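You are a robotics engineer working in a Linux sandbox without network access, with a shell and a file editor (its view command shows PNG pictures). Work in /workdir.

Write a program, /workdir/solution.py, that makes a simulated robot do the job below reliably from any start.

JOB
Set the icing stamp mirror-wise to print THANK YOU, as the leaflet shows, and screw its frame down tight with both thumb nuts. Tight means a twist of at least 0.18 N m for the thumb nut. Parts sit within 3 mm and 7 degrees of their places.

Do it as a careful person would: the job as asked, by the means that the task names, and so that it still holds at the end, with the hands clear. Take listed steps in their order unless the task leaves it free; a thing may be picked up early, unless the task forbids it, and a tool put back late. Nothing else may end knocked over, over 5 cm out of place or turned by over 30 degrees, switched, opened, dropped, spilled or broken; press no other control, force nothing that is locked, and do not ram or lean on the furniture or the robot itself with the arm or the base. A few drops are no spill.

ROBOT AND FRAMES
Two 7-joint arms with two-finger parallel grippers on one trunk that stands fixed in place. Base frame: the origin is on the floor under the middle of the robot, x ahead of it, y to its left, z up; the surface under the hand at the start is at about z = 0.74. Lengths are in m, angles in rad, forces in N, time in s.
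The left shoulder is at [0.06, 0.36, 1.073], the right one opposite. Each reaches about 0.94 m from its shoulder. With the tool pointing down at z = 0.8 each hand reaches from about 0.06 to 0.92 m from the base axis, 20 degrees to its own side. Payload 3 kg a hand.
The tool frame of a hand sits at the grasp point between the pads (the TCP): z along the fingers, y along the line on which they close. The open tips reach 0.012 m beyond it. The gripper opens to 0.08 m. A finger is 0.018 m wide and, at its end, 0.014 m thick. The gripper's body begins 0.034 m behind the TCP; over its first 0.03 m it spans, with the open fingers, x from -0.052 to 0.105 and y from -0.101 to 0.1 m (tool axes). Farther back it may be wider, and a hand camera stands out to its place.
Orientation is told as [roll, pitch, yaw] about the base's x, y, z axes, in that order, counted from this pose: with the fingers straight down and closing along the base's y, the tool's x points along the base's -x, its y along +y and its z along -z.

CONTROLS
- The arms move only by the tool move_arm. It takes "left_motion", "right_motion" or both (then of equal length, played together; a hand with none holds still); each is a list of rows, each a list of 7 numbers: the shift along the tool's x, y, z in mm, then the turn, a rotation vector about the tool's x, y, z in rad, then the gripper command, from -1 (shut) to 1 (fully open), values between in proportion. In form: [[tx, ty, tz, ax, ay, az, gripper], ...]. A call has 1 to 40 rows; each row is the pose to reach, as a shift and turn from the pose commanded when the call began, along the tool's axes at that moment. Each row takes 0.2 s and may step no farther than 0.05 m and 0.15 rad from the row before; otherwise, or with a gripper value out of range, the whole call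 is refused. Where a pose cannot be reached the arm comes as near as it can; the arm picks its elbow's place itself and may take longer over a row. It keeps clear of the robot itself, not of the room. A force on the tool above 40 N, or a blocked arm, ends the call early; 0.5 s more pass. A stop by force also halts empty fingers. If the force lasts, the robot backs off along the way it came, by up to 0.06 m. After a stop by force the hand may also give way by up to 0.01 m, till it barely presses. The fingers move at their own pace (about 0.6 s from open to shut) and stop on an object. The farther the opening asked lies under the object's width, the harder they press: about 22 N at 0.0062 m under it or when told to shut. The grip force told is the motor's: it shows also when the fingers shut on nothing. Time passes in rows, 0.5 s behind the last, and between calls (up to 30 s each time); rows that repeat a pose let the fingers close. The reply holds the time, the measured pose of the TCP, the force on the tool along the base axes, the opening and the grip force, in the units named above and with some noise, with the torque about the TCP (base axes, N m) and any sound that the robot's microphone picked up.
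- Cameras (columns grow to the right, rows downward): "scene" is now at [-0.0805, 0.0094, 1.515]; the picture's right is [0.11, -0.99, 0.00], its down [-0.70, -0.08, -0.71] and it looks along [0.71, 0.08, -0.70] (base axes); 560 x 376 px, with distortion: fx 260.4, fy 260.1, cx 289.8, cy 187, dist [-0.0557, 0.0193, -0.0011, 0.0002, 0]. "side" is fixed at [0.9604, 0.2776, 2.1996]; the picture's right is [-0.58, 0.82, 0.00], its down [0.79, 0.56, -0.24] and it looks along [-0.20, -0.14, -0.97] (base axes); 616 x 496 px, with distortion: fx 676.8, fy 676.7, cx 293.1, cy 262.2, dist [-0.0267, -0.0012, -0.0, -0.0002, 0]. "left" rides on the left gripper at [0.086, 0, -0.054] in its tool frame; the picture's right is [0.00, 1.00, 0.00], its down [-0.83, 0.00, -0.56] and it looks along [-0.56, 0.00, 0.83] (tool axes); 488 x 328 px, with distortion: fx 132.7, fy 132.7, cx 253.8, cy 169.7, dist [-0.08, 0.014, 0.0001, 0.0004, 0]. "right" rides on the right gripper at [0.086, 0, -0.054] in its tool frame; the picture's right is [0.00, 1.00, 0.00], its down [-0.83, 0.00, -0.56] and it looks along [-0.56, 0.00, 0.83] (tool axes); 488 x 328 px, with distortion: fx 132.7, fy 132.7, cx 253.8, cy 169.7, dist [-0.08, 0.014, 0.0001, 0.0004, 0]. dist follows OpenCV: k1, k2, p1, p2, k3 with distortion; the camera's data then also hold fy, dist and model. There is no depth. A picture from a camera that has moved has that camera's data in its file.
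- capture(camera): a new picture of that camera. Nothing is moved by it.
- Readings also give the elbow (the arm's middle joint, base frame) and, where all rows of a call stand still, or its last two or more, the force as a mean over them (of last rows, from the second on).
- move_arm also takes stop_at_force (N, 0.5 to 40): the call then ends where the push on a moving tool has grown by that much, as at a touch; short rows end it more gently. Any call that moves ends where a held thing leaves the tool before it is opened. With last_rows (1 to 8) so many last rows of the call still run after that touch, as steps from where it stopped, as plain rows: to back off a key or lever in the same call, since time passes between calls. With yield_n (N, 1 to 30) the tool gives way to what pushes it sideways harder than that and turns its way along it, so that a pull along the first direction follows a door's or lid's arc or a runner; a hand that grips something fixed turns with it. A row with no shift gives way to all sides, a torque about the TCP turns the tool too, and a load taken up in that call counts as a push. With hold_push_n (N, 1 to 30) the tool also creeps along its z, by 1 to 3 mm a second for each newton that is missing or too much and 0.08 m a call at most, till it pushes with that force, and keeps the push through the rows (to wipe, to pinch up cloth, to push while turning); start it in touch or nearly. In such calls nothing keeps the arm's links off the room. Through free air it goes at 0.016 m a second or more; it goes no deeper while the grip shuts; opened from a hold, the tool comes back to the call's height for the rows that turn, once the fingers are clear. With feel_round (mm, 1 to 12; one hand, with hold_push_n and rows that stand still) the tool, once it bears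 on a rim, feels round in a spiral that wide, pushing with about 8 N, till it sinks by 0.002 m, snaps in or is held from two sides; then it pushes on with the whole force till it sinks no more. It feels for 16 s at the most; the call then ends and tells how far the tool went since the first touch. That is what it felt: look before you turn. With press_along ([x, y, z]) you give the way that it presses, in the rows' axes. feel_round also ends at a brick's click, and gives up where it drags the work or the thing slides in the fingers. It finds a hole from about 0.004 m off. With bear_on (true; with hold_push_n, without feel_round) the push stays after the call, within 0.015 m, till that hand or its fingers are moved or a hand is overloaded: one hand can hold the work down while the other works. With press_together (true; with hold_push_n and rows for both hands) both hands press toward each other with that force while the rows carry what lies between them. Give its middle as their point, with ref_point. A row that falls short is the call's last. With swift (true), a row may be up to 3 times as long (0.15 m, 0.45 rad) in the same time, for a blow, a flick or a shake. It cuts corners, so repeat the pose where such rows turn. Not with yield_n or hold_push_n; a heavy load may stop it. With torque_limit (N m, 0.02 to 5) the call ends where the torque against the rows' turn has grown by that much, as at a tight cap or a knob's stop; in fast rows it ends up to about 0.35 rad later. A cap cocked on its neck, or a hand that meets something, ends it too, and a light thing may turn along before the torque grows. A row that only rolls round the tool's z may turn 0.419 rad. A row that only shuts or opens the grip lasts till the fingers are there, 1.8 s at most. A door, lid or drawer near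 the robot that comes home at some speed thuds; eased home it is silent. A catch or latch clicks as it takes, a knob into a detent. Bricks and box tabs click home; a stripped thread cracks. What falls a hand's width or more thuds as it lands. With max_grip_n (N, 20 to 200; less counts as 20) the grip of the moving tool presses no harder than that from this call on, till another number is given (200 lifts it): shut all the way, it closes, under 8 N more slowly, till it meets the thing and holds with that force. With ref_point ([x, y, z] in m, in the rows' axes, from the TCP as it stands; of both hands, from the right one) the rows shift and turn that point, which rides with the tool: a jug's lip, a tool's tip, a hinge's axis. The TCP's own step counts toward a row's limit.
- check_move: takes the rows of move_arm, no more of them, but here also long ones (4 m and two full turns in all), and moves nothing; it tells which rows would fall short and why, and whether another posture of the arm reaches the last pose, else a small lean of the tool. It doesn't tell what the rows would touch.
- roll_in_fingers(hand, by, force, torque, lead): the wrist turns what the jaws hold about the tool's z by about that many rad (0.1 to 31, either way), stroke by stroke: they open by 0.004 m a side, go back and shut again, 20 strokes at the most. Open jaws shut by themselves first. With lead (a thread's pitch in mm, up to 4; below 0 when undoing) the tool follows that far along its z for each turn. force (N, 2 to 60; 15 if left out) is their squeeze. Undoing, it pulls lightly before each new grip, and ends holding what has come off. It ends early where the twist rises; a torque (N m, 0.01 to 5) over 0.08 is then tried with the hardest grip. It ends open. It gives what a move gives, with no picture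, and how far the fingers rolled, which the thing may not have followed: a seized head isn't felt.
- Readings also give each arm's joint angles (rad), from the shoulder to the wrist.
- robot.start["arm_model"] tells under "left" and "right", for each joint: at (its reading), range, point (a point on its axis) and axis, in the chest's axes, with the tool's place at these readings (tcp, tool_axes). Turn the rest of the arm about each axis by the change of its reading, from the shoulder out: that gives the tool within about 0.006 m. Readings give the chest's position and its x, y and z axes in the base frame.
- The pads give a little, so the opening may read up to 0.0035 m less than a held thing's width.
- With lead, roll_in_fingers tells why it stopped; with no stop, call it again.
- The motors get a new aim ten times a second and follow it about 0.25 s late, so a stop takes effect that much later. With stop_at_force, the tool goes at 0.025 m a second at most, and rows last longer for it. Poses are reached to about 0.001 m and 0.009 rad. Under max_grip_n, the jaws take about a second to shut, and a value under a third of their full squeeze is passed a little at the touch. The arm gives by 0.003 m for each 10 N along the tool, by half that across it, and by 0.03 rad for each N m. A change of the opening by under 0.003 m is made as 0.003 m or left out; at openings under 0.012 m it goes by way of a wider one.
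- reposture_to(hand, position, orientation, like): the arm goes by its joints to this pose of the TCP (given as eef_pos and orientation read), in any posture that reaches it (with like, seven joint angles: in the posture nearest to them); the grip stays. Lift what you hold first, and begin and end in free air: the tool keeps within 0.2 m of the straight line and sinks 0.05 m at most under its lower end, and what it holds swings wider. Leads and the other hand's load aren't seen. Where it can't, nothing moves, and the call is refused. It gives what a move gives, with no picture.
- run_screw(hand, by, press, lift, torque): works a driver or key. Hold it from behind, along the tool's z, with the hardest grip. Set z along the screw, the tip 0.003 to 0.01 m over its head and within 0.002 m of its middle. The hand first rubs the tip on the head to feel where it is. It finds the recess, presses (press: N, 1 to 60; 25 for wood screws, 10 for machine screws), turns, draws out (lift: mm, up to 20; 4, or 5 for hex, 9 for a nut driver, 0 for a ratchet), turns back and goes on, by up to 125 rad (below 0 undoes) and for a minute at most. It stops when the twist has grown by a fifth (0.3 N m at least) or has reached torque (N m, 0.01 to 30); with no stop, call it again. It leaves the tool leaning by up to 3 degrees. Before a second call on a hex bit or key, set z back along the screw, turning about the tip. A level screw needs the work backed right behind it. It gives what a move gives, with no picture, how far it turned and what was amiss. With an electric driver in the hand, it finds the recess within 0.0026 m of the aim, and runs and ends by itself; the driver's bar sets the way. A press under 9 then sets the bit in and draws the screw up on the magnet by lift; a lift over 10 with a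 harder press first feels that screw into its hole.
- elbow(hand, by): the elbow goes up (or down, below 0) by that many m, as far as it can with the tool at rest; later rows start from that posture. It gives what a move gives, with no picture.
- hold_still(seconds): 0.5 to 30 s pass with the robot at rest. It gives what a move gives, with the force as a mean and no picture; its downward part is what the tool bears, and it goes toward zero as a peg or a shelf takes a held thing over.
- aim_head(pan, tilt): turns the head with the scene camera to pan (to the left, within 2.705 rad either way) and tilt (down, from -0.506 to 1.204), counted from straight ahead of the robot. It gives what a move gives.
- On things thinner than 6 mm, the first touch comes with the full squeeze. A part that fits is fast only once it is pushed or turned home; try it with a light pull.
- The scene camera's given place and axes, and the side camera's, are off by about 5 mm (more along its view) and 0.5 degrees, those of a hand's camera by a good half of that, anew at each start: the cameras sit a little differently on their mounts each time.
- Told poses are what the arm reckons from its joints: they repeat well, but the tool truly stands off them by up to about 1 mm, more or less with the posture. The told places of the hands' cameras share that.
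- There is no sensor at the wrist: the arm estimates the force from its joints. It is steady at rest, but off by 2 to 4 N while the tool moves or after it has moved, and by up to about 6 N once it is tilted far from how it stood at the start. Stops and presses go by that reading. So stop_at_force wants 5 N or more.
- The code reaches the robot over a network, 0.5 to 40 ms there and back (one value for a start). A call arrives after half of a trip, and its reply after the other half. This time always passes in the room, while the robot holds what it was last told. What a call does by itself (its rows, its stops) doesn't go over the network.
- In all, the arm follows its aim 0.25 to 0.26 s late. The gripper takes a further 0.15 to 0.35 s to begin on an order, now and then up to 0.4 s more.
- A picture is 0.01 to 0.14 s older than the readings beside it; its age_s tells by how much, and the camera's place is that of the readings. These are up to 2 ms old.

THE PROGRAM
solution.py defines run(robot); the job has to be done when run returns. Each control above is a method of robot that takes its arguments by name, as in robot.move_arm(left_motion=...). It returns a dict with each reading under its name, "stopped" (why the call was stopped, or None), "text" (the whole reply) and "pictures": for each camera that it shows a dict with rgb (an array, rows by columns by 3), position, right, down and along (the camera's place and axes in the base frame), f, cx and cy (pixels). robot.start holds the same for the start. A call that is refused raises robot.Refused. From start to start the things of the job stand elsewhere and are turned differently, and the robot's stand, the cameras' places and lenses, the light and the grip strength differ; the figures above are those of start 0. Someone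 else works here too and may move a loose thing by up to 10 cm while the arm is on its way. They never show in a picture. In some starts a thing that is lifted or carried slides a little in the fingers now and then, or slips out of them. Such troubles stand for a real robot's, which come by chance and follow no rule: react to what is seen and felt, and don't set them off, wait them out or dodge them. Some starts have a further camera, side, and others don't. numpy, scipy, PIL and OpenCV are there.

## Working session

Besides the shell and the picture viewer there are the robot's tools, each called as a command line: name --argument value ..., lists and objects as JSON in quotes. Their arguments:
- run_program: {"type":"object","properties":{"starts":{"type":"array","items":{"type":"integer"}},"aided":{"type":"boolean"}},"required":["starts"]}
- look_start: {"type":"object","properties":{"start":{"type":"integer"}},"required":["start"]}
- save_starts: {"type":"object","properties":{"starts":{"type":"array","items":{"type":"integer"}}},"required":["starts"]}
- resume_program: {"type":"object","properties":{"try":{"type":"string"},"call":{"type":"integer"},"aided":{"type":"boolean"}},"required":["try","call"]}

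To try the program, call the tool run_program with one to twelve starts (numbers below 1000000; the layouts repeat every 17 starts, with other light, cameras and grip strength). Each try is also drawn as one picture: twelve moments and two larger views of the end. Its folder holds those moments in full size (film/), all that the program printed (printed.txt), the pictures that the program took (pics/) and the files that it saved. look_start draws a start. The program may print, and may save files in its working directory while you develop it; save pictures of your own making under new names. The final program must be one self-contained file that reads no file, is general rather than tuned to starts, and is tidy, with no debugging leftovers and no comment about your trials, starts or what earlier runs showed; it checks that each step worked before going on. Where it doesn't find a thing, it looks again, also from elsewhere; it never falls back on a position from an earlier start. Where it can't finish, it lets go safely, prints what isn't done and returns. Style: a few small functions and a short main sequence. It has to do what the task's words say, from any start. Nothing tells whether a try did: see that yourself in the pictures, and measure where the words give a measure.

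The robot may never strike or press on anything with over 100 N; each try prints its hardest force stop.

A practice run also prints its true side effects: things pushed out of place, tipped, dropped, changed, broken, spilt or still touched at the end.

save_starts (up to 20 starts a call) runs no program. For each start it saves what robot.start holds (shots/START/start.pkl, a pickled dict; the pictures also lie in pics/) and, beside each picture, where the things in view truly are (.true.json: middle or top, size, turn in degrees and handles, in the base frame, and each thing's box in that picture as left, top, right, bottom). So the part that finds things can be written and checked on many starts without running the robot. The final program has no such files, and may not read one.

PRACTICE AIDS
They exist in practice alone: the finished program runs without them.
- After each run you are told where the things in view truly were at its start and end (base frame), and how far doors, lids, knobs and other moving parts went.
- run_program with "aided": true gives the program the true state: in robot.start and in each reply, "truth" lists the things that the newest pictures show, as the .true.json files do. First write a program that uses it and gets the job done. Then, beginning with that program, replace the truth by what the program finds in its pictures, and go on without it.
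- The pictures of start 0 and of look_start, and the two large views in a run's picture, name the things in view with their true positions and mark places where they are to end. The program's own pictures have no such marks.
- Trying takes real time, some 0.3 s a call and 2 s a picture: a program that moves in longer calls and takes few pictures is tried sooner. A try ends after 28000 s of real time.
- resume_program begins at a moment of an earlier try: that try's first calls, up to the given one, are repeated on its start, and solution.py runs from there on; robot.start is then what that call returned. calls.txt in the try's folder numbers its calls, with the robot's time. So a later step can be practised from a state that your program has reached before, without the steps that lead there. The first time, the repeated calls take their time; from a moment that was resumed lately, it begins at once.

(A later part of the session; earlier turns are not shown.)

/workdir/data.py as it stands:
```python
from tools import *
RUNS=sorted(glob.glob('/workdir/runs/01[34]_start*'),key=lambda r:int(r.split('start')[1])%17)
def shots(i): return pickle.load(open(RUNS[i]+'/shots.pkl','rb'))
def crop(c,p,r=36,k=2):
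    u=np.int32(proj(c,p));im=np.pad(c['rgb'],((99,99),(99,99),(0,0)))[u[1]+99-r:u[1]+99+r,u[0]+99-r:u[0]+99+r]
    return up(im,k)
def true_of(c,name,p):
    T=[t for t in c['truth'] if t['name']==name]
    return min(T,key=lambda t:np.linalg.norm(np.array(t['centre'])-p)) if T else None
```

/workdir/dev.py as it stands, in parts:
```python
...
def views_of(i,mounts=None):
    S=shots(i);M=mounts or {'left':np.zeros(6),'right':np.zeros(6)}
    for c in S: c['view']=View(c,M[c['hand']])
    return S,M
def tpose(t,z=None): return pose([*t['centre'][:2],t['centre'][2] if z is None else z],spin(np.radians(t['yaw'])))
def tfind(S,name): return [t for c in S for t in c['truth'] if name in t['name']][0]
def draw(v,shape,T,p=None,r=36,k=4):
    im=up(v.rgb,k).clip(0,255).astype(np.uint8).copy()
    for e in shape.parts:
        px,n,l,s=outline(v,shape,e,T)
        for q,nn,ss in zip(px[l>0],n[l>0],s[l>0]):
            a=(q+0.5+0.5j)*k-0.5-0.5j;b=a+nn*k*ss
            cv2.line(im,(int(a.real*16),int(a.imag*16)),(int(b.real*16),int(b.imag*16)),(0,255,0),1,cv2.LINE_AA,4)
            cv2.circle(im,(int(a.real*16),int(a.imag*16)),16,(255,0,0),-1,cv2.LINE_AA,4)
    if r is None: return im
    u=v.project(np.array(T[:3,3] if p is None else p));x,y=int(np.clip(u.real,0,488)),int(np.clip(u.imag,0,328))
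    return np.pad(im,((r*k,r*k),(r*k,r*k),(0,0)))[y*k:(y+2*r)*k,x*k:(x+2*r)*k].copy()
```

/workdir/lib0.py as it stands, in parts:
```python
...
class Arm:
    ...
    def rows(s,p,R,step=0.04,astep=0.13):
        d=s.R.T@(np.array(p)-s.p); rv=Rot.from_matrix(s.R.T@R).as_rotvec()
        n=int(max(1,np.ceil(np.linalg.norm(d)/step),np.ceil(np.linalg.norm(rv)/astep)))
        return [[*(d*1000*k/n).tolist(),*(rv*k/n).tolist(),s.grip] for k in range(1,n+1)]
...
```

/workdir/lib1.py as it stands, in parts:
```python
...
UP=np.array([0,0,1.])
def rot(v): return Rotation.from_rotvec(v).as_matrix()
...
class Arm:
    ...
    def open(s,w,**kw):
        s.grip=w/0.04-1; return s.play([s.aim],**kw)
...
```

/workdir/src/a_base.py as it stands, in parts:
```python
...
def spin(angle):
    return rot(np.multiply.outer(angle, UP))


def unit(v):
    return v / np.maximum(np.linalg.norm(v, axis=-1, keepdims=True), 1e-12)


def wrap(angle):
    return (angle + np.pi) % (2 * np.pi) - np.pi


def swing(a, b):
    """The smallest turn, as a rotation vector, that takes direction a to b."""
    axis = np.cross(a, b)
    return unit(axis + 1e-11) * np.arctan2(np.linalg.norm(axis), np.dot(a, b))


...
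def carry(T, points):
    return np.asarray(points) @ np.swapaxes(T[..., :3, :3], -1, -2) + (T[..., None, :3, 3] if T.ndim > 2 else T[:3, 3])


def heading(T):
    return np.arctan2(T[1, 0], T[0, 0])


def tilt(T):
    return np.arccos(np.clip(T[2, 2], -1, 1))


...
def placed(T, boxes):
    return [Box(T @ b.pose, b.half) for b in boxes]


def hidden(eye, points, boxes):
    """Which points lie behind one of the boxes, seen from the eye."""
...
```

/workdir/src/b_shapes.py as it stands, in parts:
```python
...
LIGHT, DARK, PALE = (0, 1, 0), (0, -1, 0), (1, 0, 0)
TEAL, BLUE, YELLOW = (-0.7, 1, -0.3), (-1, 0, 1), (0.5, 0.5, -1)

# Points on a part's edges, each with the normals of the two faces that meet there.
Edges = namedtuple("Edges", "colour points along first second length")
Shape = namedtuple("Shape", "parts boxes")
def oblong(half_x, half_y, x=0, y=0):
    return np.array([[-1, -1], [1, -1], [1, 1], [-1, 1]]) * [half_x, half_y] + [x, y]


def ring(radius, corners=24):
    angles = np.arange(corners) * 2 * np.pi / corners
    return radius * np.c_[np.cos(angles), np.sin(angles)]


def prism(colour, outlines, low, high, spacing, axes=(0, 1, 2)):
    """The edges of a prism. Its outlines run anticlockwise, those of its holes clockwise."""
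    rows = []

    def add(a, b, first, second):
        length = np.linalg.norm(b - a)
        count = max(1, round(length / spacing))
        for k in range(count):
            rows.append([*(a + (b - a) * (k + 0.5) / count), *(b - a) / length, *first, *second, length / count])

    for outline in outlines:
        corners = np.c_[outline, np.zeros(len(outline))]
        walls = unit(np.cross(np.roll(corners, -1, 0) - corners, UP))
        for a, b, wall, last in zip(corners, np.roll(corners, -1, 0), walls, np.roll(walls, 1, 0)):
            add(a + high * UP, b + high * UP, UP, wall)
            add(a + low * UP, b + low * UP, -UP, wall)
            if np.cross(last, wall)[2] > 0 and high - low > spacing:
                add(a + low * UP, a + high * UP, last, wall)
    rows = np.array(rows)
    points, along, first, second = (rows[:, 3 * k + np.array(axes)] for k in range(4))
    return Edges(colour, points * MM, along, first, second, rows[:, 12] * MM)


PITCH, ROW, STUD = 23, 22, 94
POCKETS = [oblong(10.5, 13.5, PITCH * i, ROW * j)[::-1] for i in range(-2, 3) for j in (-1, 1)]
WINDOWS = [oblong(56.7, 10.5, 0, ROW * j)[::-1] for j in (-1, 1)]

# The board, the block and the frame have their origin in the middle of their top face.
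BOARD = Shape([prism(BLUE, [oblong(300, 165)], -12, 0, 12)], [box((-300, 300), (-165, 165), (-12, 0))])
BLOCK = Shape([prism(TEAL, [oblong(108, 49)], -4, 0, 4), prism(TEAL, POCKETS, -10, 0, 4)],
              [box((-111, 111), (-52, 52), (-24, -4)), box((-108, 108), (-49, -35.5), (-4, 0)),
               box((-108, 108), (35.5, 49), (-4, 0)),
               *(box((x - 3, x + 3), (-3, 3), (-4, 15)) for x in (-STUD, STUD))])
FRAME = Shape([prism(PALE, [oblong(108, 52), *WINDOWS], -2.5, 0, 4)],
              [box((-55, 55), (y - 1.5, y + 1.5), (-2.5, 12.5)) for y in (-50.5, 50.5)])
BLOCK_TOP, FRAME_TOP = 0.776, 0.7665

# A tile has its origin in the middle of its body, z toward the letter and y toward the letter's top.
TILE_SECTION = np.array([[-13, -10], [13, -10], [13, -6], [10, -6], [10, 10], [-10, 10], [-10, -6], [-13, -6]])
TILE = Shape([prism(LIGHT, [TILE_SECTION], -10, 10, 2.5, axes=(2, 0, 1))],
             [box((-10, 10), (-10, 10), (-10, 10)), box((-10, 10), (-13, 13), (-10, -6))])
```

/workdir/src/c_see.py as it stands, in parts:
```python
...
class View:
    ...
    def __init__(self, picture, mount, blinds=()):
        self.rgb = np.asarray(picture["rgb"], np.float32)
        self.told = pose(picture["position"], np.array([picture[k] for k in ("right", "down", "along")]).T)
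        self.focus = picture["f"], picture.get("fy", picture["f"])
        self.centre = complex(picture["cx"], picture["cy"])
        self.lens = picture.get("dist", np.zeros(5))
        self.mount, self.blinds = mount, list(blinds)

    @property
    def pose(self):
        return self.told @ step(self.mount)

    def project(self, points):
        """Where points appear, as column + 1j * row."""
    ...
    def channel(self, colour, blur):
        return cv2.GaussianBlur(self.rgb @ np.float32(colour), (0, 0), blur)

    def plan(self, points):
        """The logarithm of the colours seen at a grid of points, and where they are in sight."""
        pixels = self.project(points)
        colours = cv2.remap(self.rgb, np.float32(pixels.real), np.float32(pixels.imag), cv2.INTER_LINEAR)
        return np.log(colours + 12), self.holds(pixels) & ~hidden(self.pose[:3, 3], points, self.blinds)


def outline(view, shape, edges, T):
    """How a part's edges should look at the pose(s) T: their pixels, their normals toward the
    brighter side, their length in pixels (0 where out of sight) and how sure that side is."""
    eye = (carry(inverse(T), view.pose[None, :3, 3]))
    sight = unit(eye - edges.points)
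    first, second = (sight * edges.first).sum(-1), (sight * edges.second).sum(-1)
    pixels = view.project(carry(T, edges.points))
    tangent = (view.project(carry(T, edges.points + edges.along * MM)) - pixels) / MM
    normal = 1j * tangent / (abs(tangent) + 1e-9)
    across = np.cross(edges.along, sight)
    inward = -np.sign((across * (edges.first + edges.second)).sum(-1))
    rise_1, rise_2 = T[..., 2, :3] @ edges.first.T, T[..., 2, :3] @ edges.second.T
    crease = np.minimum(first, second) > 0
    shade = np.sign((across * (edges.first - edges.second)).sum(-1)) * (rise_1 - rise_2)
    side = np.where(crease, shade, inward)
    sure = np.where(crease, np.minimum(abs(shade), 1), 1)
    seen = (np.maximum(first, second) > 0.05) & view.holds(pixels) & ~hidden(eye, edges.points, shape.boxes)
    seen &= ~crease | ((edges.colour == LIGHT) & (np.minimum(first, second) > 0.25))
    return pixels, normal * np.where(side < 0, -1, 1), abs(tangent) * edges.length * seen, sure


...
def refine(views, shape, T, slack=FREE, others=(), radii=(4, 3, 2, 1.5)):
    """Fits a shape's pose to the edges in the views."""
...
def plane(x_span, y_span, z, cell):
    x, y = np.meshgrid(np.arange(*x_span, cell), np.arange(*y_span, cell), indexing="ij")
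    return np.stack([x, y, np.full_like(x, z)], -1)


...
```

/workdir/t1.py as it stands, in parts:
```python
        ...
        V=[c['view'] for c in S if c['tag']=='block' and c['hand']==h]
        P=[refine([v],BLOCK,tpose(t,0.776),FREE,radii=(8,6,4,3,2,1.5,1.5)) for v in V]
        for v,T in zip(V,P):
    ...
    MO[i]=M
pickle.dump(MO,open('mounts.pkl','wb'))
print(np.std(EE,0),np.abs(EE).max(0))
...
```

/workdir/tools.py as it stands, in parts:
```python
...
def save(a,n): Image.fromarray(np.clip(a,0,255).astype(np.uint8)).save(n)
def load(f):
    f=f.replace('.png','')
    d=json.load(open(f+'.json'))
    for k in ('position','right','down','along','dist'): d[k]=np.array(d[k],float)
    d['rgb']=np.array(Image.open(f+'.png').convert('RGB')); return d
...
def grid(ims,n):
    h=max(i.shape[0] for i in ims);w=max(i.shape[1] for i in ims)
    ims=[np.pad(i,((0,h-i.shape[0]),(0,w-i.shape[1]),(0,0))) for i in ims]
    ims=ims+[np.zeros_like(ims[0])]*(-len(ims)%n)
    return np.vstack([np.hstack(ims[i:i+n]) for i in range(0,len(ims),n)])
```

View /workdir/v/a.png

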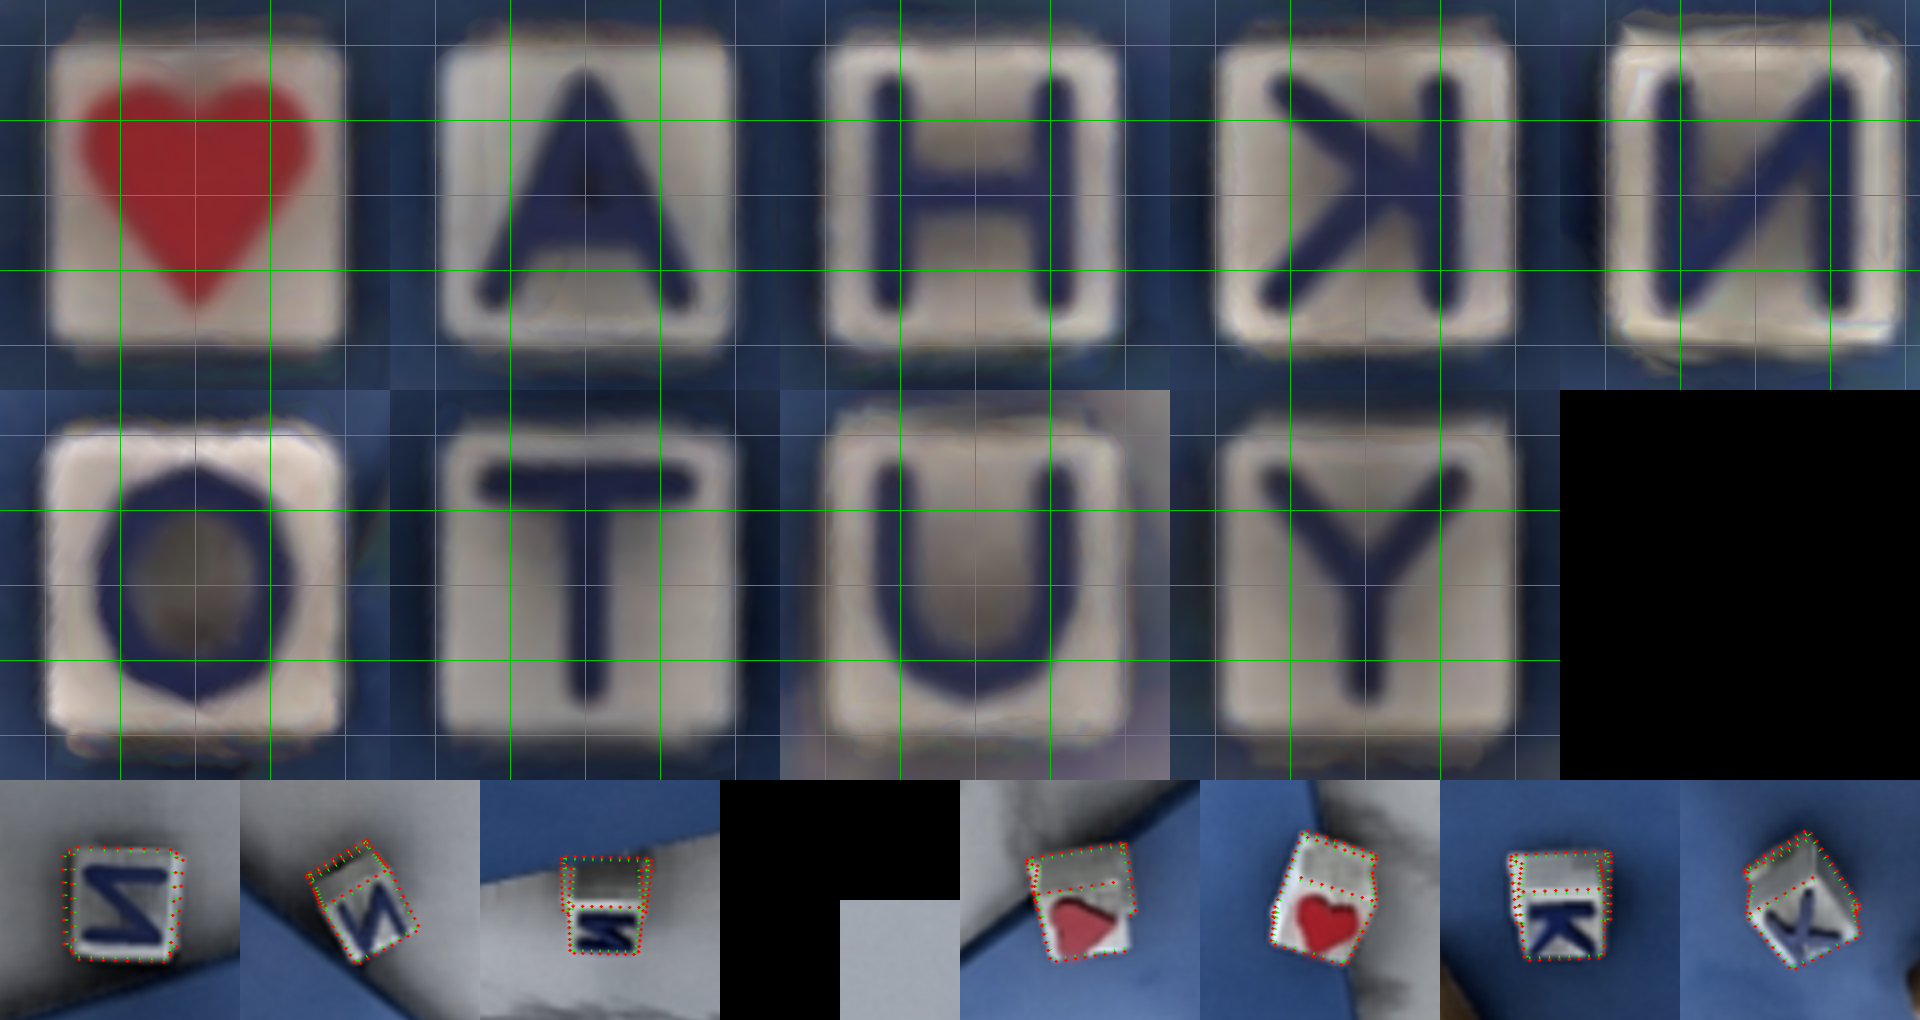

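```bash
cd /workdir && cat >> src/b_shapes.py <<'EOF'
STROKES = {
    "T": [[(-6, 6.7), (6, 6.7)], [(0, 6.7), (0, -6.7)]],
    "H": [[(-5.5, -6.7), (-5.5, 6.7)], [(5.5, -6.7), (5.5, 6.7)], [(-5.5, 0), (5.5, 0)]],
    "A": [[(-6.2, -6.7), (0, 6.9), (6.2, -6.7)], [(-4, -2.4), (4, -2.4)]],
    "N": [[(-5.5, 6.7), (-5.5, -6.7), (5.5, 6.7), (5.5, -6.7)]],
    "K": [[(5.2, -6.7), (5.2, 6.7)], [(-5.5, 6.9), (5, -1.5)], [(-5.8, -6.8), (2, 0.6)]],
    "Y": [[(-5.8, 6.8), (0, 0), (5.8, 6.8)], [(0, 0), (0, -6.8)]],
    "O": [[(5.5 * np.sin(a), 6.9 * np.cos(a)) for a in np.linspace(0, 2 * np.pi, 13)]],
    "U": [[(-5.3, 6.7), (-5.3, -1), (-4, -4.7), (0, -6.4), (4, -4.7), (5.3, -1), (5.3, 6.7)]],
    "heart": [[(0, -5.7), (6.2, 2.5), (5.6, 5.2), (3.3, 6), (0, 4), (-3.3, 6), (-5.6, 5.2), (-6.2, 2.5), (0, -5.7)]],
}

# A nut has its origin in its middle and z along its thread.
NUT = Shape([prism(YELLOW, [ring(13.4)], -5.5, 5.5, 12), prism(PALE, [ring(2.9, 12)[::-1]], 0, 5.5, 12)],
            [Box(pose(rotation=spin(a)), np.array([12.2, 5, 5.5]) * MM) for a in np.arange(4) * np.pi / 4])
EOF
python3 - <<'EOF'
s=open('/workdir/src/c_see.py').read()
s=s.replace("""        self.mount, self.blinds = mount, list(blinds)
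""","""        self.mount, self.blinds, self.channels = mount, list(blinds), {}
""")
s=s.replace("""        return cv2.GaussianBlur(self.rgb @ np.float32(colour), (0, 0), blur)
""","""        if (colour, blur) not in self.channels:
            self.channels[colour, blur] = cv2.GaussianBlur(self.rgb @ np.float32(colour), (0, 0), blur)
        return self.channels[colour, blur]
""")
s+='''

def agreement(views, shape, poses, shifts=np.zeros((1, 3)), blur=0.7):
    """How well the edges in the views bear out each pose at each shift, from about 0 to 1."""
    score, total = 0, 1e-9
    for view, edges in itertools.product(views, shape.parts):
        pixels, normal, length, sure = outline(view, shape, edges, poses)
        centre = poses[0, :3, 3]
        moves = view.project(centre + shifts) - view.project(centre)
        image = view.channel(edges.colour, blur)
        slope = (cv2.Sobel(image, -1, 1, 0) + 1j * cv2.Sobel(image, -1, 0, 1)) / 8
        slope /= np.hypot(abs(slope), 2.5 / blur)
        row, column = np.nonzero(length)
        spots, index = np.unique(np.round(pixels[row, column]), return_inverse=True)
        probes = spots[:, None] + np.round(moves)
        field = slope[np.clip(probes.imag, 0, len(image) - 1).astype(int),
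                      np.clip(probes.real, 0, image.shape[1] - 1).astype(int)]
        for power, share in ((1, 0.6 * sure), (2, 1 - 0.6 * sure)):
            template = (length * share * normal.conj() ** power)[row, column].astype(np.complex64)
            score = score + (sparse.csr_matrix((template, (row, index)), (len(poses), len(spots))) @ field ** power).real
        total = total + length.sum(1, keepdims=True)
    return score / total


def directions(count):
    """Directions spread evenly over the sphere, from straight up to straight down."""
    z, angle = np.linspace(1, -1, count), np.arange(count) * np.pi * (3 - 5 ** 0.5)
    return np.c_[np.sqrt(1 - z * z) * np.cos(angle), np.sqrt(1 - z * z) * np.sin(angle), z]


TILE_TURNS = np.array([rot(swing(UP, d)) @ spin(a) for d in directions(170) for a in np.arange(12) * np.pi / 12])
NUT_TURNS = np.array([rot(swing(UP, d)) for d in directions(300)[:165]])
CUBE_TURNS = [pose(rotation=rot(swing(UP, d)) @ spin(a)) for d in (*np.eye(3), *-np.eye(3)) for a in (0, np.pi / 2)]
SHIFTS = np.array(list(itertools.product(range(-8, 9, 2), range(-8, 9, 2), range(-9, 10, 3)))) * MM


def search(views, shape, turns, centre, others, count):
    """The best few poses of a small thing near a point, in any attitude, the best first."""
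    poses = pose(centre, turns)
    scores = agreement(views, shape, poses, SHIFTS, blur=1.6)
    fits = [refine(views, shape, pose(centre + SHIFTS[scores[k].argmax()], turns[k]), others=others, radii=(3, 2, 1.5))
            for k in np.argsort(-scores.max(1))[:count]]
    return sorted(fits, key=lambda T: -agreement(views, shape, T[None]).item())


GLYPH_GRID = plane((-8.75 * MM, 9 * MM), (-8.75 * MM, 9 * MM), 12.5 * MM, 0.5 * MM)


def glyph_picture(name):
    canvas = np.zeros((288, 288), np.uint8)
    lines = [np.int32(np.round(np.array(line)[:, ::-1] * 16 + 143.5)) for line in STROKES[name]]
    cv2.polylines(canvas, lines, False, 255, 45)
    if name == "heart":
        cv2.fillPoly(canvas, lines, 255)
    return cv2.GaussianBlur(cv2.resize(canvas, (36, 36), interpolation=cv2.INTER_AREA) / 255, (0, 0), 1)


GLYPHS = {name: glyph_picture(name) for name in STROKES}


def read_glyph(views, T):
    """The glyph on a tile, from the view that faces it best: its match, name and the pose turned to suit."""
    def facing(view):
        return unit(view.pose[:3, 3] - T[:3, 3]) @ T[:3, 2]

    view = max(views, key=facing)
    if facing(view) < 0.8:
        return 0, None, T
    ink = -view.plan(carry(T, GLYPH_GRID))[0][..., 1]
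    match, name, quarters = max((np.corrcoef(ink.ravel(), np.rot90(picture, k).ravel())[0, 1], name, k)
                                for name, picture in GLYPHS.items() for k in range(4))
    return match, name, T @ pose(rotation=spin(quarters * np.pi / 2))


def ink_mismatch(views, T):
    """How far the colours in the views speak against a tile's letter being on the face that T says."""
    face = plane((-7 * MM, 8 * MM), (-7 * MM, 8 * MM), 0, 2 * MM)
    plain = np.concatenate([carry(turn, face + 10 * MM * UP) for turn in CUBE_TURNS[::2] if turn[2, 2] < 0.5])
    inked = face * [0.8, 0.9, 0] + 12.3 * MM * UP
    tints = []
    for points in (plain, inked):
        tints.append([])
        for view in views:
            colours, sight = view.plan(carry(T, points))
            sight &= ~hidden(view.pose[:3, 3], carry(T, points), placed(T, TILE.boxes))
            tints[-1].extend((colours[..., 0] - colours[..., 2])[sight])
    stray, ink = (np.clip(abs(np.array(tint) - np.median(tints[0] or [0])) / 0.2 - 0.5, 0, 1) for tint in tints)
    return (stray.sum() + np.maximum(0, 0.45 * len(ink) - ink.sum()) * 3) / max(len(stray) + len(ink), 1)


def see_tile(views, centre, others=()):
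    """A tile's pose near a point, its glyph if that shows, and how sure the fit is."""
    best = search(views, TILE, TILE_TURNS, centre, others, 8)[0]
    fits = [refine(views, TILE, best @ turn, others=others, radii=(2, 1.5)) for turn in CUBE_TURNS]
    scores = [agreement(views, TILE, T[None]).item() - ink_mismatch(views, T) for T in fits]
    T = fits[np.argmax(scores)]
    match, glyph, turned = read_glyph(views, T)
    return T, glyph, max(scores), match, turned, np.sort(scores)[-2]
'''
open('/workdir/src/c_see.py','w').write(s)
EOF
cat > t2.py <<'EOF'
from dev import *
MO=pickle.load(open('mounts.pkl','rb'));out=[];rng=np.random.default_rng(0);R=[]
for i in range(17):
    S,M=views_of(i,MO[i]);g={}
    for c in S:
        if isinstance(c['tag'],tuple) and 'tile' in c['tag'][0]: g.setdefault(c['tag'],[]).append(c)
    for k,C in g.items():
        ts=[true_of(c,*k) for c in C]
        if any(t is None or tuple(t['centre'])!=k[1] for t in ts): continue
        t=ts[0];V=[c['view'] for c in C];t0=time.time()
        T,gl,sc,match,Tt,sc2=see_tile(V,np.r_[np.array(k[1][:2])+rng.uniform(-.005,.005,2),0.757])
        e=(carry(T,[0,0,0.00175])-k[1])*1e3;dt=np.degrees(tilt(T))-t['tilt'];dy=np.degrees(wrap(heading(Tt)-np.radians(t['yaw'])))
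        name=k[0].split()[-2].upper().replace('HEART','heart')
        ok=t['tilt'] or (gl==name and (abs(dy)<3 or (name in 'HON' and abs(dy)>177)) and abs((T[:3,0]@Tt[:3,0]))>0.9)
        R.append((sc,match,sc-sc2,np.linalg.norm(e),abs(dt),time.time()-t0)) if not t['tilt'] else 0
        if t['tilt'] or not ok or np.linalg.norm(e)>2 or abs(dt)>3:
            print(i,name,t['tilt'],'ok' if ok else 'BAD',gl,np.array([sc,sc-sc2,match]),e.round(1),round(dt,1),round(dy))
            out.append(grid([draw(v,TILE,T,k[1],r=30,k=3) for v in V],3))
print(len(R));print(np.percentile(R,[0,5,50,95,100],axis=0))
save(grid(out,4),'v/a.png')
EOF
python3 t2.py
```

```text
0 H 90 ok None [0.69 0.18 0.  ] [-0.5 -0.9 -0.6] 0.8 119
0 N 0 BAD None [0.44 0.01 0.  ] [ 0.8 -1.9 -5.1] 164.9 -91
0 Y 0 BAD None [0.59 0.01 0.  ] [-2.6  1.2 -2.5] 87.6 -180
1 N 0 ok N [0.44 0.03 0.88] [-1.9 -1.7 -2.5] 5.8 0
1 A 102 ok None [0.61 0.09 0.  ] [-0.6  0.  -0.9] -0.7 180
1 heart 0 BAD None [0.61 0.46 0.  ] [-1.9  0.5 -4.3] 165.2 -90
2 A 36 ok A [0.72 0.34 0.88] [-0.5  0.4 -1.2] -3.3 0
3 T 90 ok None [0.73 0.24 0.  ] [-0.4  0.5 -1. ] 1.0 -38
3 U 0 BAD U [0.49 0.08 0.82] [-0.7  1.  -1.9] 7.8 1
4 O 36 ok heart [0.58 0.23 0.8 ] [ 0.3 -1.5 -1.3] 2.2 -88
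4 K 0 ok K [0.71 0.21 0.89] [ 0.1 -0.3 -1.1] 5.7 0
4 A 90 ok None [0.71 0.12 0.  ] [1.1 1.9 2.3] -2.7 42
4 heart 34 ok heart [0.6  0.22 0.77] [-0.4  1.3 -1.5] 0.3 1
4 heart 34 ok heart [0.59 0.2  0.89] [-0.8  2.  -0.4] 1.8 1
4 Y 0 BAD None [0.61 0.06 0.  ] [-2.9  2.2 -2.4] 89.4 91
4 U 0 ok U [0.67 0.15 0.87] [-0.6  1.8 -1.3] 3.6 0
5 K 90 ok None [0.75 0.13 0.  ] [-0.4 -0.6 -1.1] 3.5 170
5 T 0 BAD None [0.59 0.01 0.  ] [-3.1 -1.  -3.4] 85.3 90
5 H 36 ok H [0.56 0.1  0.57] [ 0.2  0.2 -2.2] 3.0 -180
6 O 102 ok None [0.61 0.05 0.  ] [-0.4 -1.4 -1. ] -3.6 -179
7 T 102 ok None [0.62 0.07 0.  ] [-1.1 -0.5 -1.1] 0.1 -180
7 O 0 BAD heart [0.76 0.15 0.71] [-0.8 -1.2 -0.7] 3.1 0
7 heart 180 ok None [0.87 0.64 0.  ] [ 1.   0.4 -1.2] -1.8 0
7 A 0 ok A [0.72 0.25 0.82] [ 0.2  0.1 -1.1] 3.7 0
8 K 90 ok None [0.76 0.27 0.  ] [ 0.6  0.8 -0.6] -0.3 -56
8 Y 0 BAD None [0.37 0.07 0.  ] [-0.3 -1.2 -5.1] 162.2 -94
8 U 0 ok U [0.35 0.07 0.8 ] [ 0.4 -0.9 -0.7] 9.0 1
8 H 0 ok H [0.72 0.12 0.84] [ 2.  -0.5 -0.8] 1.3 180
9 N 102 ok None [0.64 0.13 0.  ] [ 0.3  0.4 -0.4] -0.8 -179
9 Y 155 ok None [0.76 0.37 0.  ] [-0.3  0.6  0. ] 1.8 -180
10 T 0 BAD None [0.65 0.02 0.  ] [-1.1 -3.2 -2.8] 81.2 180
10 A 90 ok None [0.87 0.33 0.  ] [ 0.8  0.4 -0.8] -1.2 8
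10 U 0 ok U [0.44 0.06 0.85] [-0.7  0.1  0.9] 6.4 0
11 T 102 ok None [0.74 0.19 0.  ] [-0.3  0.3 -0.4] -1.9 -180
11 Y 90 ok None [0.64 0.25 0.  ] [-1.  -0.1 -0.7] 0.4 135
11 O 33 ok heart [0.51 0.22 0.71] [-0.4 -0.  -0.3] 1.7 -101
12 H 102 ok None [0.58 0.02 0.  ] [-0.5 -2.2  1.3] -1.2 -180
12 A 0 ok A [0.54 0.03 0.85] [-0.3 -0.7  1.3] 9.7 0
12 U 0 ok U [0.63 0.01 0.9 ] [-0.5 -1.  -0. ] 6.1 -1
13 O 102 ok None [0.79 0.23 0.  ] [ 0.8 -0.9 -0.7] -2.8 0
13 U 0 BAD None [0.27 0.04 0.  ] [4.1 2.6 0.1] 92.2 91
13 H 0 BAD None [0.48 0.17 0.  ] [  1.6   2.5 -13.1] 157.2 0
14 H 0 ok H [0.66 0.14 0.89] [-0.5  0.8  0.2] 3.1 0
14 U 36 ok U [0.53 0.35 0.77] [ 0.2  1.3 -3. ] 2.2 0
14 A 0 BAD Y [0.59 0.07 0.81] [-0.5  0.7 -2. ] 5.0 180
15 T 0 BAD None [0.66 0.01 0.  ] [-1.4  2.7 -3.4] 90.6 -91
15 U 0 BAD None [0.32 0.06 0.  ] [-1.5  1.7 -5.2] 166.3 90
15 heart 0 ok heart [0.56 0.06 0.98] [-1.2  0.9 -1.1] 6.8 0
16 heart 90 ok None [0.75 0.16 0.  ] [ 0.4 -1.1 -1. ] 2.0 -175
16 H 102 ok None [0.81 0.19 0.  ] [-1.  -0.2 -0. ] -0.5 0
16 K 0 ok K [0.6  0.16 0.72] [-1.9  0.1 -1.2] 2.0 0
77
[[  0.27   0.     0.     0.45   0.45   0.92]
 [  0.42   0.     0.01   0.49   0.53   1.09]
 [  0.68   0.88   0.17   1.26   1.99   1.13]
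 [  0.76   0.97   0.26   4.91 158.21   1.18]
 [  0.78   0.99   0.46  13.46 166.29   1.21]]
```

```bash
cd /workdir && python3 - <<'EOF'
s=open('src/b_shapes.py').read()
s=s.replace('''# Points on a part's edges, each with the normals of the two faces that meet there.
Edges = namedtuple("Edges", "colour points along first second length")''','''# Points on a part's edges, each with the normals of the two faces that meet there, and what may hide them.
Edges = namedtuple("Edges", "colour points along first second length blinds")''')
s=s.replace("def prism(colour, outlines, low, high, spacing, axes=(0, 1, 2)):","def prism(colour, outlines, low, high, spacing, blinds=(), axes=(0, 1, 2)):")
s=s.replace("rows[:, 12] * MM)","rows[:, 12] * MM, blinds)")
a=s.index("# The board, the block")
s=s[:a]+'''# The board, the block and the frame have their origin in the middle of their top face.
BOARD = Shape([prism(BLUE, [oblong(300, 165)], -12, 0, 12)], [box((-300, 300), (-165, 165), (-12, 0))])
BLOCK_BOXES = [box((-111, 111), (-52, 52), (-24, -4)), box((-108, 108), (-49, -35.5), (-4, 0)),
               box((-108, 108), (35.5, 49), (-4, 0)), *(box((x - 3, x + 3), (-3, 3), (-4, 15)) for x in (-STUD, STUD))]
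BLOCK = Shape([prism(TEAL, [oblong(108, 49)], -4, 0, 4, BLOCK_BOXES), prism(TEAL, POCKETS, -10, 0, 4, BLOCK_BOXES)],
              BLOCK_BOXES)
LIPS = [box((-55, 55), (y - 1.5, y + 1.5), (-2.5, 12.5)) for y in (-50.5, 50.5)]
FRAME = Shape([prism(PALE, [oblong(108, 52), *WINDOWS], -2.5, 0, 4, LIPS)], LIPS)
BLOCK_TOP, FRAME_TOP = 0.776, 0.7665

# A nut has its origin in its middle and z along its thread.
NUT_BOXES = [Box(pose(rotation=spin(a)), np.array([12.4, 5.1, 5.5]) * MM) for a in np.arange(4) * np.pi / 4]
NUT = Shape([prism(YELLOW, [ring(13.4)], -5.5, 5.5, 12), prism(PALE, [ring(2.9, 12)[::-1]], -5.5, 5.5, 12)], NUT_BOXES)

# A tile has its origin in the middle of its body, z toward the glyph and y toward the glyph's top.
'''+s[s.index("STROKES = "):s.index("\n# A nut has")]+'''TILE_SECTION = np.array([[-13, -10], [13, -10], [13, -6], [10, -6], [10, 10], [-10, 10], [-10, -6], [-13, -6]])
TILE_BOXES = [box((-10, 10), (-10, 10), (-10, 10)), box((-10, 10), (-13, 13), (-10, -6)),
              box((-7, 7), (-8, 8), (10, 13.5))]
TILE = Shape([prism(LIGHT, [TILE_SECTION], -10, 10, 2.5, TILE_BOXES, axes=(2, 0, 1))], TILE_BOXES)


def glyph_picture(name):
    """A glyph as it stands on its tile, at 16 pixels a mm, with x down the rows."""
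    canvas = np.zeros((288, 288), np.uint8)
    lines = [np.int32(np.round(np.array(line)[:, ::-1] * 16 + 143.5)) for line in STROKES[name]]
    cv2.polylines(canvas, lines, False, 255, 45)
    return cv2.fillPoly(canvas, lines, 255) if name == "heart" else canvas


def lettered(name):
    contours, _ = cv2.findContours(glyph_picture(name), cv2.RETR_CCOMP, cv2.CHAIN_APPROX_NONE)
    outlines = [(cv2.approxPolyDP(contour, 4, True)[:, 0, ::-1] - 143.5) / 16 for contour in contours]
    return Shape([*TILE.parts, prism(DARK, outlines, 10, 13.5, 2, TILE_BOXES[:2])], TILE_BOXES)


SHAPES = {None: TILE, "nut": NUT, **{name: lettered(name) for name in STROKES}}
'''
open('src/b_shapes.py','w').write(s)
s=open('src/c_see.py').read()
s=s.replace("hidden(eye, edges.points, shape.boxes)","hidden(eye, edges.points, edges.blinds)").replace("outline(view, shape, edges,","outline(view, edges,")
s=s.replace("placed(T, TILE.boxes))","placed(T, TILE_BOXES[:2]))")
a=s.index("GLYPH_GRID = ");b=s.index("def ink_mismatch");c=s.index("def see_tile")
s=s[:a]+s[b:c]+'''def merit(views, glyph, T):
    return agreement(views, SHAPES[glyph], T[None]).item() - ink_mismatch(views, T)


def see_tile(views, centre, others=()):
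    """A tile near a point: how well it fits, its glyph if that faces up, and its pose."""
    best = search(views, TILE, TILE_TURNS, centre, others, 6)[0]
    fits = [refine(views, TILE, best @ turn, others=others, radii=(2, 1.5)) for turn in CUBE_TURNS]
    best = max(fits, key=lambda T: merit(views, None, T))
    turns = spin(np.arange(36) * np.pi / 18)
    if 0.2 < tilt(best) < 1.1:
        turns = np.concatenate([turns, best[:3, :3] @ turns[::9]])
    options = [(None, best)] if tilt(best) > 1.1 else []
    options += [(glyph, search(views, SHAPES[glyph], turns, centre, others, 2)[0]) for glyph in STROKES]
    return sorted(((merit(views, glyph, T), glyph, T) for glyph, T in options), key=lambda option: -option[0])
'''
open('src/c_see.py','w').write(s)
s=open('dev.py').read().replace("outline(v,shape,e,T)","outline(v,e,T)");open('dev.py','w').write(s)
EOF
cat > t2.py <<'EOF'
from dev import *
from multiprocessing import Pool
cv2.setNumThreads(0)
MO=pickle.load(open('mounts.pkl','rb'))
def one(i):
    S,M=views_of(i,MO[i]);g={};out=[];R=[];rng=np.random.default_rng(i)
    for c in S:
        if isinstance(c['tag'],tuple) and 'tile' in c['tag'][0]: g.setdefault(c['tag'],[]).append(c)
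    for k,C in g.items():
        ts=[true_of(c,*k) for c in C]
        if any(t is None or tuple(t['centre'])!=k[1] for t in ts): continue
        t=ts[0];V=[c['view'] for c in C];t0=time.time()
        O=see_tile(V,np.r_[np.array(k[1][:2])+rng.uniform(-.005,.005,2),0.757]);sc,gl,T=O[0]
        e=(carry(T,[0,0,0.00175])-k[1])*1e3;dt=np.degrees(tilt(T))-t['tilt'];dy=np.degrees(wrap(heading(T)-np.radians(t['yaw'])))
        name=k[0].split()[-2].upper().replace('HEART','heart')
        ok=gl is None if t['tilt']>60 else (gl==name and (abs(dy)<4 or (name in 'HON' and abs(dy)>176)))
        R.append((t['tilt']>0,sc,sc-O[1][0],np.linalg.norm(e[:2]),e[2],abs(dt),time.time()-t0))
        if not ok or np.linalg.norm(e)>2.5 or abs(dt)>4 or sc-O[1][0]<0.04:
            print(i,name,t['tilt'],'ok' if ok else 'BAD',[(round(o[0],2),o[1]) for o in O[:3]],e.round(1),round(dt,1),round(dy))
            out.append(grid([draw(v,SHAPES[gl],T,k[1],r=30,k=3) for v in V],3))
    return R,out
res=Pool(2).map(one,range(17));R=np.array(sum([r[0] for r in res],[]));out=sum([r[1] for r in res],[])
for k in (0,1): print(sum(R[:,0]==k));print(np.percentile(R[R[:,0]==k,1:],[0,5,50,95,100],axis=0))
if out: save(grid(out[:15],3),'v/a.png')
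EOF
export OMP_NUM_THREADS=1 OPENBLAS_NUM_THREADS=1; python3 t2.py
```

```text
0 N 0 ok [(np.float32(0.6), 'N'), (np.float32(0.59), 'H'), (np.float32(0.55), 'U')] [ 0.1  0.1 -1.2] 1.5 -2
0 A 0 ok [(np.float32(0.73), 'A'), (np.float32(0.73), 'Y'), (np.float32(0.69), 'heart')] [-0.7  1.2 -0.2] 1.1 0
0 Y 0 ok [(np.float32(0.62), 'Y'), (np.float32(0.59), 'A'), (np.float32(0.54), 'heart')] [-0.   1.3  0. ] 0.8 0
1 N 0 ok [(np.float32(0.52), 'N'), (np.float32(0.49), 'H'), (np.float32(0.47), 'heart')] [-1.7 -1.2 -2.1] 0.5 0
1 heart 0 ok [(np.float32(0.61), 'heart'), (np.float64(0.59), None), (np.float32(0.52), 'A')] [-0.9 -0.1 -0.5] 2.6 0
2 A 36 BAD [(np.float32(0.73), 'Y'), (np.float32(0.71), 'A'), (np.float32(0.68), 'heart')] [-0.5  0.5 -1.3] -3.6 180
6 N 0 ok [(np.float32(0.62), 'N'), (np.float32(0.59), 'H'), (np.float32(0.56), 'K')] [-0.1 -1.2 -0.5] 1.2 0
6 A 0 ok [(np.float32(0.66), 'A'), (np.float32(0.64), 'Y'), (np.float32(0.63), 'heart')] [-0.5  0.3 -0.7] 0.5 -1
7 A 0 BAD [(np.float32(0.71), 'heart'), (np.float32(0.69), 'Y'), (np.float32(0.69), 'A')] [ 0.3  0.1 -1.2] 3.6 180
8 T 0 ok [(np.float32(0.67), 'T'), (np.float32(0.63), 'heart'), (np.float32(0.61), 'Y')] [ 0.8  0.8 -0.3] 0.6 0
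8 A 0 BAD [(np.float32(0.69), 'Y'), (np.float32(0.68), 'heart'), (np.float32(0.67), 'A')] [ 1.4 -0.  -0.8] 2.1 179
12 N 0 ok [(np.float32(0.63), 'N'), (np.float32(0.63), 'H'), (np.float32(0.58), 'K')] [ 0.  -0.5 -0.4] 0.1 0
12 H 102 ok [(np.float32(0.61), None), (np.float32(-0.18), 'heart'), (np.float32(-0.19), 'Y')] [-0.5 -2.2  1.3] -1.2 -180
12 A 0 BAD [(np.float32(0.59), 'Y'), (np.float32(0.58), 'A'), (np.float32(0.57), 'heart')] [-1. -0. -0.] 1.8 -180
13 U 0 ok [(np.float32(0.57), 'U'), (np.float32(0.47), 'O'), (np.float32(0.36), 'A')] [-0.3  0.8 -0.7] 4.9 0
13 Y 0 ok [(np.float32(0.6), 'Y'), (np.float32(0.56), 'A'), (np.float32(0.52), 'heart')] [-1.1  0.1 -0.6] 6.1 0
14 A 0 BAD [(np.float32(0.63), 'heart'), (np.float32(0.62), 'A'), (np.float32(0.62), 'Y')] [ 0.1  0.5 -0.5] 1.5 180
77
[[ 0.42  0.    0.16 -2.84  0.09  2.05]
 [ 0.54  0.01  0.27 -1.57  0.34  2.27]
 [ 0.71  0.06  0.85 -0.72  1.09  2.5 ]
 [ 0.77  0.15  1.65 -0.03  4.29  2.72]
 [ 0.82  0.19  3.33  0.65 88.44  2.89]]
25
[[ 0.6   0.02  0.27 -1.92  0.1   2.2 ]
 [ 0.61  0.04  0.45 -1.72  0.31  2.28]
 [ 0.71  0.75  1.03 -0.81  1.26  2.5 ]
 [ 0.86  0.95  2.24  1.07  3.41  2.69]
 [ 0.87  0.98  2.28  2.34  3.64  2.71]]
```

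```bash
cd /workdir && python3 - <<'EOF'
s=open('src/c_see.py').read()
a=s.index("def merit(")
s=s[:a]+'''GLYPH_GRID = plane((-8.75 * MM, 9 * MM), (-8.75 * MM, 9 * MM), 12.5 * MM, 0.5 * MM)
GLYPHS = {name: cv2.GaussianBlur(cv2.resize(glyph_picture(name), (36, 36), interpolation=cv2.INTER_AREA) / 255, (0, 0), 1)
          for name in STROKES}


def likeness(views, glyph, T):
    """How much a tile's face looks like a glyph, in shade and in tint, in the view that faces it best."""
    view = max(views, key=lambda view: unit(view.pose[:3, 3] - T[:3, 3]) @ T[:3, 2])
    red, green, blue = view.plan(carry(T, GLYPH_GRID))[0].reshape(-1, 3).T
    tint = red - blue if glyph == "heart" else blue - red
    return np.mean([np.corrcoef(ink + 1e-6 * np.arange(len(ink)), GLYPHS[glyph].ravel())[0, 1] for ink in (-green, tint)])


def merit(views, glyph, T):
    fit = agreement(views, SHAPES[glyph], T[None]).item() - ink_mismatch(views, T)
    return fit + (likeness(views, glyph, T) - 0.75 if glyph else 0)


'''+s[s.index("def see_tile"):]
open('src/c_see.py','w').write(s)
s=open('t2.py').read().replace("(round(o[0],2),o[1])","(round(float(o[0]),2),o[1])").replace("<0.04","<0.1")
open('t2.py','w').write(s)
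EOF
export OMP_NUM_THREADS=1 OPENBLAS_NUM_THREADS=1; python3 t2.py; cat > t3.py <<'EOF'
from dev import *
MO=pickle.load(open('mounts.pkl','rb'));R=[];out=[];B=[];F=[];rng=np.random.default_rng(0)
for i in range(17):
    S,M=views_of(i,MO[i]);g={}
    V=[c['view'] for c in S if c['tag']=='survey'];t=tfind(S,'board');T=refine(V,BOARD,tpose(t,0.752));B.append((T[:3,3]-[*t['centre'][:2],0.752])*1e3)
    V=[c['view'] for c in S if c['tag']=='frame'];t=tfind(S,'stamp frame');T=refine(V,FRAME,tpose(t,0.7665));F.append([*(T[:3,3]-[*t['centre'][:2],0.7665])*1e3,*T[:2,2]*1e3,agreement(V,FRAME,T[None]).item()])
    for c in S:
        if isinstance(c['tag'],tuple) and 'nut' in c['tag'][0]: g.setdefault(c['tag'],[]).append(c)
    for k,C in g.items():
        t=true_of(C[0],*k);V=[c['view'] for c in C]
        T=search(V,NUT,NUT_TURNS,np.r_[np.array(k[1][:2])+rng.uniform(-.005,.005,2),0.755],(),4)[0]
        e=(T[:3,3]-k[1])*1e3;dt=np.degrees(tilt(T))-t['tilt'];R.append([*e,dt,agreement(V,NUT,T[None]).item()])
        if t['tilt'] or abs(dt)>4 or abs(e).max()>2: print(i,t['tilt'],np.array(R[-1]));out.append(grid([draw(v,NUT,T,k[1],r=30,k=3) for v in V],3))
for X in (B,F,R): print(np.percentile(X,[0,50,100],axis=0))
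save(grid(out[:12],3),'v/b.png')
EOF
python3 t3.py
```

```text
1 N 0 ok [(0.7, 'N'), (0.48, 'H'), (0.31, 'K')] [-1.7 -1.2 -2.1] 0.5 0
7 A 0 ok [(0.81, 'A'), (0.73, 'Y'), (0.26, 'T')] [ 0.2  0.3 -0.9] 1.2 0
8 A 0 ok [(0.8, 'A'), (0.73, 'Y'), (0.28, 'T')] [ 1.5  0.1 -0.9] 1.1 0
12 H 102 ok [(0.61, None), (-0.51, 'heart'), (-0.92, 'Y')] [-0.5 -2.2  1.3] -1.2 -180
12 A 0 BAD [(0.24, 'Y'), (0.1, 'A'), (-0.0, 'K')] [-1. -0. -0.] 1.8 -180
13 U 0 ok [(0.75, 'U'), (0.42, 'O'), (0.23, None)] [-0.3  0.8 -0.7] 4.9 0
13 Y 0 ok [(0.78, 'Y'), (0.48, 'A'), (0.29, 'T')] [-1.1  0.1 -0.6] 6.1 0
4 K 0 ok [(0.87, 'K'), (0.47, 'N'), (0.31, 'Y')] [-0.1 -0.5 -1.2] 4.1 0
4 A 90 ok [(0.78, None), (-0.92, 'T'), (-0.97, 'U')] [1.1 2.  2.3] -1.9 44
4 U 0 ok [(0.91, 'U'), (0.51, 'O'), (0.34, 'N')] [-0.6  1.9 -1.5] 2.8 0
10 T 0 ok [(0.66, 'T'), (0.64, None), (0.36, 'Y')] [-0.5 -0.3 -0.6] 1.8 0
77
[[ 0.24  0.01  0.16 -2.14  0.09  2.3 ]
 [ 0.7   0.15  0.28 -1.54  0.33  2.48]
 [ 0.87  0.34  0.83 -0.71  1.09  2.63]
 [ 1.    1.14  1.5  -0.03  3.09  2.92]
 [ 1.06  1.14  2.12  0.65  6.11  3.34]]
25
[[ 0.56  0.13  0.27 -1.92  0.1   2.5 ]
 [ 0.6   0.18  0.45 -1.72  0.31  2.55]
 [ 0.76  1.11  1.03 -0.81  1.26  2.66]
 [ 0.87  1.71  2.24  1.07  2.65  2.87]
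 [ 0.88  1.75  2.28  2.34  3.57  3.2 ]]
0 0 [-0.65  1.34  0.48  4.45  0.91]
1 53 [-0.55  0.58 -0.86  2.47  0.87]
2 0 [ 0.32 -0.64  0.1   5.75  0.9 ]
4 0 [ 0.41 -1.41  0.01  4.78  0.9 ]
5 0 [-0.2   0.2  -0.    6.76  0.92]
6 0 [-0.91 -0.98  0.22  4.12  0.9 ]
7 0 [-1.   -0.82 -0.    4.99  0.91]
10 0 [-0.03  0.03 -0.61  5.36  0.9 ]
11 0 [-0.79  0.91  0.05  4.69  0.9 ]
11 49 [0.36 0.5  0.22 2.07 0.82]
12 0 [-0.15 -0.38 -0.11  4.29  0.89]
14 49 [-1.24  0.19 -2.3   0.61  0.85]
16 0 [-1.13  0.15  0.16  4.6   0.9 ]
[[-1.48 -0.96 -2.54]
 [-0.88 -0.06 -1.9 ]
 [ 0.54  1.1  -1.22]]
[[-0.94 -1.21  0.09 -1.32 -6.39  0.96]
 [-0.25  0.08  1.06  1.2  -2.4   0.98]
 [ 0.86  1.76  1.43  5.48  9.81  0.98]]
[[-1.24 -1.41 -2.3   0.61  0.82]
 [-0.09  0.26 -0.24  3.06  0.91]
 [ 1.19  1.42  0.48  6.76  0.93]]
```

```bash
cd /workdir && sed -i 's/^BLOCK_TOP, FRAME_TOP = .*/BLOCK_TOP, FRAME_TOP = 0.7766, 0.767/' src/b_shapes.py && sed -i 's/tpose(t,0.776)/tpose(t,BLOCK_TOP)/' t1.py && cp t1.py t_mounts.py && python3 t_mounts.py | head -1 && cat > t4.py <<'EOF'
from dev import *
MO=pickle.load(open('mounts.pkl','rb'));out=[]
for i,n in ((12,'letter a'),(7,'letter a'),(10,'letter t'),(13,'letter y')):
    S,M=views_of(i,MO[i]);C=[c for c in S if isinstance(c['tag'],tuple) and n in c['tag'][0]]
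    out+=[crop(c,c['tag'][1],r=30,k=3) for c in C]
save(grid(out,6),'v/a.png')
EOF
python3 t4.py
```

```text
[0.18 0.27 0.33 2.54 1.34 1.54] [0.58 1.41 0.98 6.34 3.79 4.17]
```

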